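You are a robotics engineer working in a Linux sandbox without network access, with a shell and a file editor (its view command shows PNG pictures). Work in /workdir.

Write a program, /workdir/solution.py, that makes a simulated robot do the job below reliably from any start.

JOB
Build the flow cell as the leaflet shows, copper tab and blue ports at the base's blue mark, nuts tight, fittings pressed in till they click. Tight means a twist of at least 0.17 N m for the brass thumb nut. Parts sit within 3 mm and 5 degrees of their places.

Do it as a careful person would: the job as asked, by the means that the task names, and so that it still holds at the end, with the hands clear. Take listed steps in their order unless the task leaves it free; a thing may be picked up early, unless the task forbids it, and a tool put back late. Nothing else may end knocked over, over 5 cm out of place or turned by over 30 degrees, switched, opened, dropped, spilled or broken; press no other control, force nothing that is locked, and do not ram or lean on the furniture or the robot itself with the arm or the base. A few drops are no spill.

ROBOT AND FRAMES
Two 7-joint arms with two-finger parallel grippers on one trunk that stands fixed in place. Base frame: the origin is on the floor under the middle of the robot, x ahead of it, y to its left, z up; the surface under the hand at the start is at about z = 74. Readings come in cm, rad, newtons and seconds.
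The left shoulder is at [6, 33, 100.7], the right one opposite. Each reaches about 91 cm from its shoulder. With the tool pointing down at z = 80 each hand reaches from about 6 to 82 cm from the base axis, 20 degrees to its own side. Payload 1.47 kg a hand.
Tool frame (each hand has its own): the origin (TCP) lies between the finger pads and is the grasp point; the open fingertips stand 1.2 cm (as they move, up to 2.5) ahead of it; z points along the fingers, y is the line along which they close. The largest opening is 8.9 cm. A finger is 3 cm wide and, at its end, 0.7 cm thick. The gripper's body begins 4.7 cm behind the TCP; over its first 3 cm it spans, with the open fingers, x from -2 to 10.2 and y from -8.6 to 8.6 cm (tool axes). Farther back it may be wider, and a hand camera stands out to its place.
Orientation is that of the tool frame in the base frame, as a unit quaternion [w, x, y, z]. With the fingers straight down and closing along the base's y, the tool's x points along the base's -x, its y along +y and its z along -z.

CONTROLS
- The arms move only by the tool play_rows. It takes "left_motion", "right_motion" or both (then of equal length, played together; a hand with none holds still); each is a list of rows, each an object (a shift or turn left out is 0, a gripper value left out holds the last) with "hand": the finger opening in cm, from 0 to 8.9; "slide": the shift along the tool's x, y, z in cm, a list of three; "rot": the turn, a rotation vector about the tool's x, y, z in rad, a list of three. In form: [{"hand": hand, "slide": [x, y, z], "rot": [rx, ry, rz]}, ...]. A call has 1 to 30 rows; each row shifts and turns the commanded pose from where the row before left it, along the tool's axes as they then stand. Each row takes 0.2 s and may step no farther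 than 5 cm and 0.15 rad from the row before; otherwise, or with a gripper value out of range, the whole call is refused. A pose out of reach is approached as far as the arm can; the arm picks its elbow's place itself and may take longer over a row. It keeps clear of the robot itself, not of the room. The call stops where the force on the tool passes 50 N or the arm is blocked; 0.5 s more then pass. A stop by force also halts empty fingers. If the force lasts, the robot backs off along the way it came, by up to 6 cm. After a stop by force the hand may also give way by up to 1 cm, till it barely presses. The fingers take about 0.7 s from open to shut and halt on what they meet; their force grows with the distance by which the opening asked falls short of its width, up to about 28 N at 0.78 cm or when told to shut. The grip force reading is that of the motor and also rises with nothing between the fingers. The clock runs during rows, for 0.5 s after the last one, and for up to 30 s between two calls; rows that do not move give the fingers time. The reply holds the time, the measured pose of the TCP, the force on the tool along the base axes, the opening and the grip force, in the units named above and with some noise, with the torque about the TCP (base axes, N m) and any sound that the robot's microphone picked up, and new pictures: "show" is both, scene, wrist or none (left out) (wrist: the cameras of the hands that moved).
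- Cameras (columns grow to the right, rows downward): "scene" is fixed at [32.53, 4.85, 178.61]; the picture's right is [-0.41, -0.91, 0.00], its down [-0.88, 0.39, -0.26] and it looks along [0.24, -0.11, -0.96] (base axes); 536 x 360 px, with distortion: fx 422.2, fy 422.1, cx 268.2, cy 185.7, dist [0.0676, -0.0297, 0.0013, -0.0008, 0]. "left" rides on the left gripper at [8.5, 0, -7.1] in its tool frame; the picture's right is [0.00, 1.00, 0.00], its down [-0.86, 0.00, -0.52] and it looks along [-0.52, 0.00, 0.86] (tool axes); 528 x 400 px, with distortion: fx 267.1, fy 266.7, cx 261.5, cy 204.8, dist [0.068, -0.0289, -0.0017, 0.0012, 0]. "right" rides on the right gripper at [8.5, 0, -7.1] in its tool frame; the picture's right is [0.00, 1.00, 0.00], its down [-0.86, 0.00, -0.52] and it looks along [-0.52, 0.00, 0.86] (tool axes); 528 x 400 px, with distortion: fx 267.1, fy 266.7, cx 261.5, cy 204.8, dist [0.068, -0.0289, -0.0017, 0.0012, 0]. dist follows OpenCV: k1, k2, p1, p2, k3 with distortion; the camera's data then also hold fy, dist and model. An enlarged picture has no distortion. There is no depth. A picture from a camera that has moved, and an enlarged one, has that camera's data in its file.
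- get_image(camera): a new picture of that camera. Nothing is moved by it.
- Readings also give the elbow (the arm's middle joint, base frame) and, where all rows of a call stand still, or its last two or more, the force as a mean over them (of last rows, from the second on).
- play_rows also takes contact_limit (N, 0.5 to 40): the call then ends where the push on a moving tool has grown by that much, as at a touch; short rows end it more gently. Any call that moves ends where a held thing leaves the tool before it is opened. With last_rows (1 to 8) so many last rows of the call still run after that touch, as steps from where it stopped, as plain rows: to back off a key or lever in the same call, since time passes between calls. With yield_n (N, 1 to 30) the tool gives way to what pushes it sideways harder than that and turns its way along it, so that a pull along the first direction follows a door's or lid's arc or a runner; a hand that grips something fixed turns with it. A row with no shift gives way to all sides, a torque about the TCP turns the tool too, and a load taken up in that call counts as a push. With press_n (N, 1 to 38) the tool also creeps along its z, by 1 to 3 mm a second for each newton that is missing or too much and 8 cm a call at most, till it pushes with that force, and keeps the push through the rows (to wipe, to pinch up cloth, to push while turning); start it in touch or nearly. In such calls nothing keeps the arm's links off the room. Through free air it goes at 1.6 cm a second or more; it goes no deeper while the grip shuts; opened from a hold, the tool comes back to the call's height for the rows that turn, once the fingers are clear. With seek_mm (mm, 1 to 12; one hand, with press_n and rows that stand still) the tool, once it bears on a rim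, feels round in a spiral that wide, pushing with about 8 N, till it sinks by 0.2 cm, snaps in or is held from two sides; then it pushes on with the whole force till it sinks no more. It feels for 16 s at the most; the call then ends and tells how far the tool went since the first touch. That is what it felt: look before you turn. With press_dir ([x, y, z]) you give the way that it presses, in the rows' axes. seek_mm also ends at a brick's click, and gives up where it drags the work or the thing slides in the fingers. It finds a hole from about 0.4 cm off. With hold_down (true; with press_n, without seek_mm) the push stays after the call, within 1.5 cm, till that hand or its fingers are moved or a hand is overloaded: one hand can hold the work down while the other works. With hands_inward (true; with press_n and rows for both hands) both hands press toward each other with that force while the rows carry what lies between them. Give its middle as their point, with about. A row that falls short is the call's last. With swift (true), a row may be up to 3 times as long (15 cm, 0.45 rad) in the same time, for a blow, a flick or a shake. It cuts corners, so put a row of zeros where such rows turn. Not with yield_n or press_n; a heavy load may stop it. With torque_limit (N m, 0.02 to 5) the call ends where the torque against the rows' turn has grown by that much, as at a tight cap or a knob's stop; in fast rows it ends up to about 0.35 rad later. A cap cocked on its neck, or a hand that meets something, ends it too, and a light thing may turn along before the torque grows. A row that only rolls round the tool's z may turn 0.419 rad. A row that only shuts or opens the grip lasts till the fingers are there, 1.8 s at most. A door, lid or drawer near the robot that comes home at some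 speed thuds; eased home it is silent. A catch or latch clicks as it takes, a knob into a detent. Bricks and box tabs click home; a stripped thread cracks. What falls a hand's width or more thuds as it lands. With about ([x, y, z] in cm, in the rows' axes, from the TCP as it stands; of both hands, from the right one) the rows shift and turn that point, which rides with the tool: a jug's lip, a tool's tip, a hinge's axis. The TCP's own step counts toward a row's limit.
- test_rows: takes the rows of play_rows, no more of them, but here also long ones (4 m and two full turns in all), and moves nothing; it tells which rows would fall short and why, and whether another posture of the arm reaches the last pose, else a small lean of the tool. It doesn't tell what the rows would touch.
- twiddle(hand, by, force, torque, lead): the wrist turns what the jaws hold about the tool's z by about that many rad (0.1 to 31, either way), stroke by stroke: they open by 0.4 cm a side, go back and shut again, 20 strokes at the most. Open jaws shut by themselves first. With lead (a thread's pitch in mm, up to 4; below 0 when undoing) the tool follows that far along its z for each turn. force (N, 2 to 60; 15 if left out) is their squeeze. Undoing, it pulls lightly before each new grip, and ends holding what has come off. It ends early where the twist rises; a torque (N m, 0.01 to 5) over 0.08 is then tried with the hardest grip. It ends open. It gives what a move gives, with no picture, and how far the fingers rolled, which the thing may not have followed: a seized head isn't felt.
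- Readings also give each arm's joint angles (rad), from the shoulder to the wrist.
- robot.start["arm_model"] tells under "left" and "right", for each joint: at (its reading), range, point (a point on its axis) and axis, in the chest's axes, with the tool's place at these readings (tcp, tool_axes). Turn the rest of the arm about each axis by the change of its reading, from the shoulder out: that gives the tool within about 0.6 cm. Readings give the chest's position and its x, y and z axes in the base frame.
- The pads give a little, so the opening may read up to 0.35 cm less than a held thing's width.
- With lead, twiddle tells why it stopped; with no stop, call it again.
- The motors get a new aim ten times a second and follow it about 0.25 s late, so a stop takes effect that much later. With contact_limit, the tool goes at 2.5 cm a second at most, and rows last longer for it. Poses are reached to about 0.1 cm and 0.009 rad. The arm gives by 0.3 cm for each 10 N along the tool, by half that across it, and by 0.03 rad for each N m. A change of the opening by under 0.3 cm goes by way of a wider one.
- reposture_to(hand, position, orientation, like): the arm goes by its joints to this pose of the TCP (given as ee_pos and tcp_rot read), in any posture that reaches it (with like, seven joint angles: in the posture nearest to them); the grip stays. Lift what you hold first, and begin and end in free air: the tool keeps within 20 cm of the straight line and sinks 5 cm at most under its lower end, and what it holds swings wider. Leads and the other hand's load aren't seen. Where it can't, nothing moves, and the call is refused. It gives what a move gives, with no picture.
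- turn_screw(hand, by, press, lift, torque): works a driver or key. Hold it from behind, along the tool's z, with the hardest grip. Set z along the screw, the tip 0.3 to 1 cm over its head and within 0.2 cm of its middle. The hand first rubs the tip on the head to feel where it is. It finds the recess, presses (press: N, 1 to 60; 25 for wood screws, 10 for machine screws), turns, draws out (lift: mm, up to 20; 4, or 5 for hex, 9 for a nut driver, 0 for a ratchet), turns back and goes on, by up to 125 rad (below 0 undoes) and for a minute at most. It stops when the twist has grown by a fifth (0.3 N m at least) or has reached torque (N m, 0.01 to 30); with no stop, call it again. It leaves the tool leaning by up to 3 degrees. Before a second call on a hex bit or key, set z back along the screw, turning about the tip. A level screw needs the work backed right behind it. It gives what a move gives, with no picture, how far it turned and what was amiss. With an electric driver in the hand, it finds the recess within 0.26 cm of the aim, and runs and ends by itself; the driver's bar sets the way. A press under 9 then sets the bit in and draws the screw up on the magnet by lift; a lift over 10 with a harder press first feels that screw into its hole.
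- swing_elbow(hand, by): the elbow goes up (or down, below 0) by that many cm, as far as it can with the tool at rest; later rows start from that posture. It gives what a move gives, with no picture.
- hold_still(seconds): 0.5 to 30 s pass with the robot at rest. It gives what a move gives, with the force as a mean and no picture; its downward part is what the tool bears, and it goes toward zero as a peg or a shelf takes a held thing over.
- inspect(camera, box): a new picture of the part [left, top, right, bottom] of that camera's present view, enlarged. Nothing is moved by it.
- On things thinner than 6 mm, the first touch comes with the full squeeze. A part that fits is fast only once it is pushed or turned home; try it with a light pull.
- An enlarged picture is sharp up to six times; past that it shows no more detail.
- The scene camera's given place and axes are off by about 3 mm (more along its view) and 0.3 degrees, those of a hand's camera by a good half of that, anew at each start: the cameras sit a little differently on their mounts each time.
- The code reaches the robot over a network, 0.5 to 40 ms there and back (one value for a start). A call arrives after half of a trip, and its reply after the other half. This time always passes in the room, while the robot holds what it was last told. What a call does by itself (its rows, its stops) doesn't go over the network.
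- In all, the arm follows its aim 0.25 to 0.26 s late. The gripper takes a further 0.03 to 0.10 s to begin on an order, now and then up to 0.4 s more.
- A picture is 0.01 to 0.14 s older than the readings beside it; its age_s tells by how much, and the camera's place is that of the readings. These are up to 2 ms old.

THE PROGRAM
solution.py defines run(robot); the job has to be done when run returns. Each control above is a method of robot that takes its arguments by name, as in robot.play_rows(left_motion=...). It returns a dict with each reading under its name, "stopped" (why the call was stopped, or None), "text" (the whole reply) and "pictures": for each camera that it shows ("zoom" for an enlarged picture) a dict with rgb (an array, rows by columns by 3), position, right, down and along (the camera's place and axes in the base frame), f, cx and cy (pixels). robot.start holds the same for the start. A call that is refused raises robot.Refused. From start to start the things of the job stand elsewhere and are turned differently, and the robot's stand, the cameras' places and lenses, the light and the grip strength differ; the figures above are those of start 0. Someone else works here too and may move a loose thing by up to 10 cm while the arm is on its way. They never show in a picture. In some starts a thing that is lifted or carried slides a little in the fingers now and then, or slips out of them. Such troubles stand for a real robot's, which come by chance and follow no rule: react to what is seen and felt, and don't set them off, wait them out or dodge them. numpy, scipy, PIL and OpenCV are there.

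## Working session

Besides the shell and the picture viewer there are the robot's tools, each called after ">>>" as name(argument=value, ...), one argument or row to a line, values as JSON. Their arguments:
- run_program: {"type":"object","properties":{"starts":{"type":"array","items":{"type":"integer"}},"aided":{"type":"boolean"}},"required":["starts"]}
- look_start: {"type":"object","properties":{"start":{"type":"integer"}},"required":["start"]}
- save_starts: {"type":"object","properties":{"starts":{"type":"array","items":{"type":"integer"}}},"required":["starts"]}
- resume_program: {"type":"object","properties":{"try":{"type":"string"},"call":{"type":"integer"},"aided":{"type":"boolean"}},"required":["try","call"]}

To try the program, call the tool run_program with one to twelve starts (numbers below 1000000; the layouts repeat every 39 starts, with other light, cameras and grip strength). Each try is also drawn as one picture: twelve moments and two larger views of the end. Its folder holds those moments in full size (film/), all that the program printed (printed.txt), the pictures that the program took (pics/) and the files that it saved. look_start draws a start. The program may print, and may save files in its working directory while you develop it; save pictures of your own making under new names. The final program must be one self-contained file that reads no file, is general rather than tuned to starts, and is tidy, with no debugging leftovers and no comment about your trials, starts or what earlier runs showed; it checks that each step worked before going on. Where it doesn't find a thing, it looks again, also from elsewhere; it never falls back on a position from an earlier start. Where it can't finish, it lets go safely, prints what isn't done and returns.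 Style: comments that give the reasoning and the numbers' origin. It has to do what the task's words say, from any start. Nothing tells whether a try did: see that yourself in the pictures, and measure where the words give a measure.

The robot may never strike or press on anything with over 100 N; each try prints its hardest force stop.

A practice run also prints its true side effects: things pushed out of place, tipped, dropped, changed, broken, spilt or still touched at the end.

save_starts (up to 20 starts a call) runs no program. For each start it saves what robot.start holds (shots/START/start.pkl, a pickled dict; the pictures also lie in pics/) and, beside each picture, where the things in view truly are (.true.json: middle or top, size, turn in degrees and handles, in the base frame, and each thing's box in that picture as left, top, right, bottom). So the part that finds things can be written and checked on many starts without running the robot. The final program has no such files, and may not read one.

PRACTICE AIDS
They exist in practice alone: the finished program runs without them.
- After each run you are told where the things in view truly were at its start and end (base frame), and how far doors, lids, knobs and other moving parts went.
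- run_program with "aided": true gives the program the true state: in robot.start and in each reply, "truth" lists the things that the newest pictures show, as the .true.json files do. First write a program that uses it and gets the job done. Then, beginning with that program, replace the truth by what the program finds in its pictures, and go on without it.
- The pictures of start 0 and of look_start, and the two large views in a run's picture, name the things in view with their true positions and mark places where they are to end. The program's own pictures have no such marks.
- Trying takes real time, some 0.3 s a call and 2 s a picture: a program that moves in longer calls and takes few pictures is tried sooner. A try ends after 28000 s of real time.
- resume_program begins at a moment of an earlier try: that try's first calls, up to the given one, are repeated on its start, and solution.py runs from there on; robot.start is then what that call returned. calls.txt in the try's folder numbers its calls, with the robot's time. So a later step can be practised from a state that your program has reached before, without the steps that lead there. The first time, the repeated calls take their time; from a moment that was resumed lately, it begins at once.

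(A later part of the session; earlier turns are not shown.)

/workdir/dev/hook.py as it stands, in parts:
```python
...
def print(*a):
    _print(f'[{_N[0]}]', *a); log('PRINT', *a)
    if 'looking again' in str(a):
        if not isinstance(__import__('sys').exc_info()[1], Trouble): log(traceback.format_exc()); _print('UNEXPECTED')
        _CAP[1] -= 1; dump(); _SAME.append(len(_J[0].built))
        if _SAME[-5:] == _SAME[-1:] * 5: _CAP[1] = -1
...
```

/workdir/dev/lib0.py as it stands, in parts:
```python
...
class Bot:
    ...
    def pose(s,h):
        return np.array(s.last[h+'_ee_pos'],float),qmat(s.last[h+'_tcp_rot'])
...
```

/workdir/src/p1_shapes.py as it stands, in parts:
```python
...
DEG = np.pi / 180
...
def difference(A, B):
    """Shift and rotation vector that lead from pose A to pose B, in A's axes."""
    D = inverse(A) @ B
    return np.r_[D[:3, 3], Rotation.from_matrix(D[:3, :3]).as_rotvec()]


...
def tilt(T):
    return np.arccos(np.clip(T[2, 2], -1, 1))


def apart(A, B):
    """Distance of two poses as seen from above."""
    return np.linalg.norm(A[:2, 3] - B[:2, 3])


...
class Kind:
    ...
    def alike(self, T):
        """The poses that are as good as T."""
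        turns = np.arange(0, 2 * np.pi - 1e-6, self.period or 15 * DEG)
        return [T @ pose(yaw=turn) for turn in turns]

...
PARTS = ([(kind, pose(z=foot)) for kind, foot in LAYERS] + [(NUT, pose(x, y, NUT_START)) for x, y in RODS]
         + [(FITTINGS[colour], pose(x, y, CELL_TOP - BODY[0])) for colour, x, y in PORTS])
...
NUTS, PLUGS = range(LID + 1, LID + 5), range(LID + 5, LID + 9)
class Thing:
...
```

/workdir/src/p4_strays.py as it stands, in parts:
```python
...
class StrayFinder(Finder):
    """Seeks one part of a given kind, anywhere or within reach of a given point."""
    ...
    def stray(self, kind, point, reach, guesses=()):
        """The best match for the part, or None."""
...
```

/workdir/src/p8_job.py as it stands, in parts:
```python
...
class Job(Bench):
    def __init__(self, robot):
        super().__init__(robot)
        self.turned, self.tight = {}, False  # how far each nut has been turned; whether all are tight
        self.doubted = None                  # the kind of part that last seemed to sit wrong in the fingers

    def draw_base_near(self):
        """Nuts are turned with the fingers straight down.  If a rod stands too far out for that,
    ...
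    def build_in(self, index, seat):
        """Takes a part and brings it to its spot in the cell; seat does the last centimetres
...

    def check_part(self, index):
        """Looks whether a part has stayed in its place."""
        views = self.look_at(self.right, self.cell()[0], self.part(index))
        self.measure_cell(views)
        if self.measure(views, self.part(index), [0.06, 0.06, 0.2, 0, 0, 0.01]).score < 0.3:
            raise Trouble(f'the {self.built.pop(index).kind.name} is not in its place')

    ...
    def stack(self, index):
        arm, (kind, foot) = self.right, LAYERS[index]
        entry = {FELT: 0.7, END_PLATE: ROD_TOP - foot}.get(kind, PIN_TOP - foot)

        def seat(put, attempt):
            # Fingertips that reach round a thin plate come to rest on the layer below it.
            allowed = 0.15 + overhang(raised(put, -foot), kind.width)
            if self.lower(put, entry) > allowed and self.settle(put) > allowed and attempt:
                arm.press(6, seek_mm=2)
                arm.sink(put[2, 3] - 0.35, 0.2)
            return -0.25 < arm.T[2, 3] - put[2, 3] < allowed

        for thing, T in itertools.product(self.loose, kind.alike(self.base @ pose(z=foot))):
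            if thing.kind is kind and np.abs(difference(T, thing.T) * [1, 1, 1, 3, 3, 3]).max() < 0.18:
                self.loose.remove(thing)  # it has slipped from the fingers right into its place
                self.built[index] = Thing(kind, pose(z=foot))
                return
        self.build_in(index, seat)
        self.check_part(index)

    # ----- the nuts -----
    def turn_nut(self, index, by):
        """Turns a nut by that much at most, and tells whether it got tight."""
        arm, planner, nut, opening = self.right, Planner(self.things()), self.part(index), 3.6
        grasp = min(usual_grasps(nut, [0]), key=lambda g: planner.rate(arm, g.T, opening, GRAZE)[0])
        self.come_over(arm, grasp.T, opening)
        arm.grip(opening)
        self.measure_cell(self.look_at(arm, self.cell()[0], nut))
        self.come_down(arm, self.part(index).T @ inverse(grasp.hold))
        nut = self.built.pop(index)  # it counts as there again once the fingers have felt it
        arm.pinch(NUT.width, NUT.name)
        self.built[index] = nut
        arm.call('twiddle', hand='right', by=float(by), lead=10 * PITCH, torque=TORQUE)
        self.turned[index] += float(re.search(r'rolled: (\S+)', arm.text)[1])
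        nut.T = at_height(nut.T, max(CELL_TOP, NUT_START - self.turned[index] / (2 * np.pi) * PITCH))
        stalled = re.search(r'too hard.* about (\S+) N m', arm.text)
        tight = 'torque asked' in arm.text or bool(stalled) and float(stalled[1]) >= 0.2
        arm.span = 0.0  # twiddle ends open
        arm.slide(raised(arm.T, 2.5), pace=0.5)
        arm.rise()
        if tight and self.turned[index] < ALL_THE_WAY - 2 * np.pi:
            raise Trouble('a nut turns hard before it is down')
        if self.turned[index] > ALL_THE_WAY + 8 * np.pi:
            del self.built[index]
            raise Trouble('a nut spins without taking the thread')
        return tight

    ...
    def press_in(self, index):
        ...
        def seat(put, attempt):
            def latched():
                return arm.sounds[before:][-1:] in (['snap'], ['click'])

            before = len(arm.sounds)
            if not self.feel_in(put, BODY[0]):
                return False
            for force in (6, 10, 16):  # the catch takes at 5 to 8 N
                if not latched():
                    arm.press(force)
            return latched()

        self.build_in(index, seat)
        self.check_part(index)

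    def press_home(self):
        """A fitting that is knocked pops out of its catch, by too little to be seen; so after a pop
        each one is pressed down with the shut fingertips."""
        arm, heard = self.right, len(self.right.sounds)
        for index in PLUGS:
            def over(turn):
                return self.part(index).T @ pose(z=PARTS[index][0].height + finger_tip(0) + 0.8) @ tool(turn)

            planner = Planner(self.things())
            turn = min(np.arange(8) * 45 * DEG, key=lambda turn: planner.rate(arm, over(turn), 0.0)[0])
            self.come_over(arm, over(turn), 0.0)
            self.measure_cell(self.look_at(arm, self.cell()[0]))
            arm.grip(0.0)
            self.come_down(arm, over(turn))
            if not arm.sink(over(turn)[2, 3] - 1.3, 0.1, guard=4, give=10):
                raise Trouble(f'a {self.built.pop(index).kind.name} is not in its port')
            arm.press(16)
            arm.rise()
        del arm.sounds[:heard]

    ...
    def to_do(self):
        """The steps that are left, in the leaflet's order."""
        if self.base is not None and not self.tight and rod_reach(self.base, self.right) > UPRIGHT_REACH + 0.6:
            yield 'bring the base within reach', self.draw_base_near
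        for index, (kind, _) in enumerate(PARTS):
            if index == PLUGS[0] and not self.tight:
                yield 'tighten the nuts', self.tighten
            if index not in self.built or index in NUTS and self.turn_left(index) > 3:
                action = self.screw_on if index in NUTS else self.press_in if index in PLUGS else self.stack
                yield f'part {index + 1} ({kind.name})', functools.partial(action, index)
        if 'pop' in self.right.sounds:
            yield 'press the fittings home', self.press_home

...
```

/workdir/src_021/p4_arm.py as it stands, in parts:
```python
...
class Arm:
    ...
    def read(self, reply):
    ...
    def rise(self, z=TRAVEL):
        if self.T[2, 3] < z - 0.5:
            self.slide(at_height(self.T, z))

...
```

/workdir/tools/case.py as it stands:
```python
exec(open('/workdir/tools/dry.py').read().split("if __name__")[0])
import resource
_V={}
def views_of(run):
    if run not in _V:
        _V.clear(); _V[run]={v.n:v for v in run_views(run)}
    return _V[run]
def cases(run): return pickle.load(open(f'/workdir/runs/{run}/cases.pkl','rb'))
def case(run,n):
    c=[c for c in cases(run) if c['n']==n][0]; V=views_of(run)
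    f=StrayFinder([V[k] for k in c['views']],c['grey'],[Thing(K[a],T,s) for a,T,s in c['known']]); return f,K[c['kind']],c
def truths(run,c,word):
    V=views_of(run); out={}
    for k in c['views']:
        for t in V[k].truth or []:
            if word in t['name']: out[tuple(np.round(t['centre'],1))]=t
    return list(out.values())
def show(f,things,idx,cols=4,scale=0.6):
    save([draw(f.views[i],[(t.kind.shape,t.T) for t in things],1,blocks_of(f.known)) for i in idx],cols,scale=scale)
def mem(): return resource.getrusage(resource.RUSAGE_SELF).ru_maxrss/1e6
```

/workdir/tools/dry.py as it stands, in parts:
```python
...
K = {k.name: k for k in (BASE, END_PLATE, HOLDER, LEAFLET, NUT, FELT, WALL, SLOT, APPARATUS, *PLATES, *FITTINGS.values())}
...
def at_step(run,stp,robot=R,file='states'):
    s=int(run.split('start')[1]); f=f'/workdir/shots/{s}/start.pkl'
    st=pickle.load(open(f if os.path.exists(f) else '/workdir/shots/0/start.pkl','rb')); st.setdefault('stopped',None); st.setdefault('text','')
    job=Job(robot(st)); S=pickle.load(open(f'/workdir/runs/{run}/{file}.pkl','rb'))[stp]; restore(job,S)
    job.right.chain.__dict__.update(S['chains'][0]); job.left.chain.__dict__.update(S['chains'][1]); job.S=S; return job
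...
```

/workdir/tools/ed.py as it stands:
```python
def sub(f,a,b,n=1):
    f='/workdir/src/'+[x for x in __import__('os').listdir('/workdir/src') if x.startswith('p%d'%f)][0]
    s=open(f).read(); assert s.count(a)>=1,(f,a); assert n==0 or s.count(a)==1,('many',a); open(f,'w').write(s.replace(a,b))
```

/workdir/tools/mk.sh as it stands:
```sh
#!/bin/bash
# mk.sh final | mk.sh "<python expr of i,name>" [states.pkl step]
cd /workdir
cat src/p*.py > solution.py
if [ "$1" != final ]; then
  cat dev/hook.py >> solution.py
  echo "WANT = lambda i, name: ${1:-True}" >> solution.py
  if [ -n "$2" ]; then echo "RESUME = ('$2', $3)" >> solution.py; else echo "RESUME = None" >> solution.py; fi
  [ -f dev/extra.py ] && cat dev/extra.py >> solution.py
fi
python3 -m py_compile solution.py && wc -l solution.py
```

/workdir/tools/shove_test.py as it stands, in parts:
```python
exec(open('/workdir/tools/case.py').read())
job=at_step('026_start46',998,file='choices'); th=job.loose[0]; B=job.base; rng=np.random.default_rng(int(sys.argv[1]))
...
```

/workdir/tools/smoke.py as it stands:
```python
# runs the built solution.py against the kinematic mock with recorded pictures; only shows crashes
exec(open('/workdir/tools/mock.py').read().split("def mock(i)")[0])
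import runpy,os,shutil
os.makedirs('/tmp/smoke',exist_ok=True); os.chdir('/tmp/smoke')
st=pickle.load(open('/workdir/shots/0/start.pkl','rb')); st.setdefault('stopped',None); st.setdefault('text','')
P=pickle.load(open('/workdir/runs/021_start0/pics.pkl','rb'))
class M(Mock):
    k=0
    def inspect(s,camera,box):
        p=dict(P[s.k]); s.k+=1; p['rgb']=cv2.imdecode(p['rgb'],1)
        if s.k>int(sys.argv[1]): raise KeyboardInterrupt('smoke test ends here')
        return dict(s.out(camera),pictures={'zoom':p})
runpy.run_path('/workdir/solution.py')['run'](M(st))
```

```bash
cd /workdir && cat > /tmp/e.py <<'E'
exec(open('/workdir/tools/ed.py').read())
sub(8,"""        for thing, T in itertools.product(self.loose, kind.alike(self.base @ pose(z=foot))):
            if thing.kind is kind and np.abs(difference(T, thing.T) * [1, 1, 1, 3, 3, 3]).max() < 0.18:
                self.loose.remove(thing)  # it has slipped from the fingers right into its place
                self.built[index] = Thing(kind, pose(z=foot))
                return
        self.build_in(index, seat)
        self.check_part(index)
""","""        if not self.fell_in(index, 0.18):  # less than a plate's thickness
            self.build_in(index, seat)
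            self.check_part(index)
""")
sub(8,"""    def check_part(self, index):
""","""    def fell_in(self, index, within):
        \"\"\"Tells whether a part has slipped from the fingers right into its place, and notes that.\"\"\"
        kind, spot = PARTS[index]
        weights = [1, 1, 1, 3, 3, 3 * bool(kind.period)]
        for thing, T in itertools.product(self.loose, kind.alike(self.base @ spot)):
            if thing.kind is kind and np.abs(difference(T, thing.T) * weights).max() < within:
                self.loose.remove(thing)
                self.built[index] = Thing(kind, spot)
                return True
        return False

    def check_part(self, index):
""")
sub(8,"""            return latched()

        self.build_in(index, seat)
        self.check_part(index)
""","""            return latched()

        if self.fell_in(index, 0.35):
            self.unpressed.add(index)
        else:
            self.build_in(index, seat)
            self.check_part(index)
""")
sub(8,"""        \"\"\"A fitting that is knocked pops out of its catch, by too little to be seen; so after a pop
        each one is pressed down with the shut fingertips.\"\"\"
        arm, heard = self.right, len(self.right.sounds)
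        for index in PLUGS:
""","""        \"\"\"Presses fittings down with the shut fingertips.  One that is knocked pops out of its
        catch, by too little to be seen; so after a pop all of them are pressed.\"\"\"
        arm = self.right
        if 'pop' in arm.sounds:
            self.unpressed, arm.sounds = set(PLUGS), []
        for index in sorted(self.unpressed):
""")
sub(8,"""            arm.rise()
        del arm.sounds[:heard]
""","""            arm.rise()
            self.unpressed.remove(index)
""")
sub(8,"""        if 'pop' in self.right.sounds:
            yield""","""        if self.unpressed or 'pop' in self.right.sounds:
            yield""")
sub(8,"""to sit wrong in the fingers
""","""to sit wrong in the fingers
        self.unpressed = set()               # the fittings that stand in their ports but may not have caught
""")
E
python3 /tmp/e.py; tools/mk.sh final; cat > /tmp/t2.py <<'E'
exec(open('/workdir/tools/case.py').read())
job=at_step('030_start82',871,file='choices'); print([n for n,_ in job.to_do()]); name,a=next(job.to_do()); a(); print([n for n,_ in job.to_do()],job.unpressed,list(job.built))
job=at_step('030_start89',895,file='choices'); print([n for n,_ in job.to_do()],job.fell_in(18,0.35))
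E
cat > /tmp/t3.py <<'E'
exec(open('/workdir/tools/case.py').read())
import glob
for path in [p for p in sorted(glob.glob('/workdir/runs/0[23]*/cases.pkl'))[::-1] if os.path.exists(p.replace('cases','pics')) and '028_' not in p][int(sys.argv[1])::2]:
    run=path.split('/')[-2]; last=[]
    for c in cases(run):
        if not K[c['kind']].colour or c['found'] is None or any(apart(c['found'],T)<0.3 for T in last): continue
        last.append(c['found']); V=views_of(run); kind=K[c['kind']]
        f=StrayFinder([V[k] for k in c['views']],c['grey'],[Thing(K[a],T,s) for a,T,s in c['known']]); t=time.time(); r=f.stray(kind,c['point'],c['reach'],c['guesses'])
        print(run,c['n'],kind.name,round(tilt(c['found'])/DEG),r and ('%.2f %.0f s%.2f'%(np.linalg.norm(r.T[:3,3]-c['found'][:3,3]),np.arccos(min(1,r.T[:3,2]@c['found'][:3,2]))/DEG,r.score)),'%.0fs'%(time.time()-t),flush=True)
E
python3 /tmp/t2.py; (timeout 330 python3 /tmp/t3.py 0 > /tmp/d1 2>&1 & timeout 330 python3 /tmp/t3.py 1 > /tmp/d2 2>&1; wait); cat /tmp/d1 /tmp/d2
```

```text
2327 solution.py
['part 16 (red fitting)', 'part 17 (red fitting)', 'part 18 (blue fitting)', 'part 19 (blue fitting)']
['part 17 (red fitting)', 'part 18 (blue fitting)', 'part 19 (blue fitting)', 'press the fittings home'] {15} [0, 1, 2, 3, 4, 5, 6, 7, 8, 9, 10, 13, 14, 11, 12, 15]
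['part 19 (blue fitting)'] False
030_start81 477 thumb nut 180 0.00 0 s0.82 9s
030_start81 504 thumb nut 90 0.00 0 s0.80 3s
030_start81 529 thumb nut 90 0.00 0 s0.76 5s
030_start81 554 thumb nut 2 0.00 0 s0.74 4s
029_start56 53 blue fitting 0 0.00 0 s0.74 3s
029_start56 90 blue fitting 90 0.00 0 s0.63 11s
029_start56 116 blue fitting 89 0.00 0 s0.63 3s
029_start56 141 blue fitting 1 0.00 0 s0.73 4s
029_start56 178 thumb nut 90 0.00 0 s0.70 7s
029_start56 215 thumb nut 89 0.00 0 s0.61 14s
029_start56 260 thumb nut 90 0.00 0 s0.61 12s
029_start56 284 red fitting 0 0.00 0 s0.73 4s
029_start56 329 red fitting 89 0.00 0 s0.66 13s
029_start50 53 blue fitting 0 0.00 0 s0.76 6s
029_start50 90 blue fitting 89 0.00 0 s0.64 15s
029_start50 152 thumb nut 40 0.01 0 s0.78 8s
029_start50 190 thumb nut 3 0.00 0 s0.67 12s
029_start50 254 red fitting 1 0.06 1 s0.75 7s
029_start50 291 red fitting 89 0.00 0 s0.61 12s
029_start50 316 red fitting 90 0.00 0 s0.59 3s
029_start46 53 blue fitting 0 0.04 1 s0.72 4s
029_start46 90 blue fitting 90 0.00 0 s0.63 12s
029_start46 115 blue fitting 90 0.00 0 s0.72 5s
029_start46 140 blue fitting 0 0.00 0 s0.72 4s
029_start46 178 thumb nut 3 0.00 0 s0.73 7s
029_start46 215 thumb nut 0 0.04 1 s0.74 14s
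029_start46 269 red fitting 0 0.00 0 s0.68 3s
029_start46 306 red fitting 89 0.00 0 s0.62 14s
029_start46 331 red fitting 90 0.00 0 s0.69 3s
026_start56 606 blue fitting 89 0.00 0 s0.62 4s
026_start56 631 blue fitting 0 0.01 0 s0.68 4s
025_start0 425 thumb nut 1 0.05 2 s0.67 11s
025_start0 757 blue fitting 89 0.00 0 s0.65 6s
025_start0 782 blue fitting 90 0.00 0 s0.59 2s
025_start0 807 blue fitting 0 0.00 0 s0.73 2s
030_start83 621 red fitting 0 0.03 1 s0.72 10s
030_start83 741 blue fitting 92 0.00 0 s0.66 10s
030_start83 770 blue fitting 89 0.00 0 s0.62 3s
030_start83 808 blue fitting 89 0.00 0 s0.69 9s
030_start83 835 blue fitting 1 0.00 0 s0.77 4s
030_start79 646 blue fitting 90 0.00 0 s0.75 4s
030_start79 671 blue fitting 0 0.00 0 s0.73 5s
029_start52 55 blue fitting 0 0.00 0 s0.75 3s
029_start52 93 blue fitting 89 0.00 0 s0.70 12s
029_start52 118 blue fitting 89 0.00 0 s0.70 3s
029_start52 143 blue fitting 0 0.00 0 s0.77 4s
029_start52 181 thumb nut 1 0.00 0 s0.76 9s
029_start52 220 thumb nut 2 0.03 1 s0.75 13s
029_start52 258 red fitting 1 0.01 0 s0.71 2s
029_start52 296 red fitting 89 0.00 0 s0.71 11s
029_start52 321 red fitting 89 0.00 0 s0.65 6s
029_start52 346 red fitting 1 0.00 0 s0.77 3s
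029_start47 55 blue fitting 0 0.00 0 s0.72 4s
029_start47 100 blue fitting 90 0.00 0 s0.63 12s
029_start47 158 thumb nut 3 0.07 2 s0.76 4s
029_start47 196 thumb nut 2 0.00 0 s0.79 12s
029_start47 260 red fitting 1 0.00 0 s0.77 4s
029_start47 297 red fitting 89 0.00 0 s0.70 11s
029_start44 53 blue fitting 0 0.01 0 s0.65 4s
029_start44 90 blue fitting 90 0.00 0 s0.50 14s
029_start44 145 thumb nut 1 0.00 0 s0.64 7s
029_start44 233 thumb nut 90 0.00 0 s0.62 14s
029_start44 263 red fitting 0 0.00 0 s0.69 5s
026_start51 613 blue fitting 90 0.00 0 s0.61 5s
026_start51 640 blue fitting 0 0.00 0 s0.77 6s
025_start12 515 thumb nut 3 0.05 2 s0.73 12s
025_start12 554 thumb nut 179 0.00 0 s0.77 11s
```

```bash
cd /workdir && ls && wc -l solution.py && cat tools/mk.sh && cat src/p*.py | diff - solution.py | head -20; timeout 300 python3 tools/smoke.py 16 2>&1 | tail -15
```

```text
__pycache__
data
dev
pics
runs
shots
solution.py
src
src_021
src_024
start0
tools
2327 solution.py
#!/bin/bash
# mk.sh final | mk.sh "<python expr of i,name>" [states.pkl step]
cd /workdir
cat src/p*.py > solution.py
if [ "$1" != final ]; then
  cat dev/hook.py >> solution.py
  echo "WANT = lambda i, name: ${1:-True}" >> solution.py
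  if [ -n "$2" ]; then echo "RESUME = ('$2', $3)" >> solution.py; else echo "RESUME = None" >> solution.py; fi
  [ -f dev/extra.py ] && cat dev/extra.py >> solution.py
fi
python3 -m py_compile solution.py && wc -l solution.py
    ~~~~~~~~^^
  File "/workdir/solution.py", line 2308, in work
    self.survey()
    ~~~~~~~~~~~^^
  File "/workdir/solution.py", line 1858, in survey
    views = self.overview(arm, STATIONS)
  File "/workdir/solution.py", line 1697, in overview
    views.append(arm.picture([99, 0, 429, 250]))  # the part that the fingers leave free
                 ~~~~~~~~~~~^^^^^^^^^^^^^^^^^^^
  File "/workdir/solution.py", line 1354, in picture
    reply = self.robot.inspect(camera=self.name, box=[int(edge) for edge in box])
  File "/workdir/tools/smoke.py", line 11, in inspect
    if s.k>int(sys.argv[1]): raise KeyboardInterrupt('smoke test ends here')
                             ^^^^^^^^^^^^^^^^^^^^^^^^^^^^^^^^^^^^^^^^^^^^^^^
KeyboardInterrupt: smoke test ends here
```

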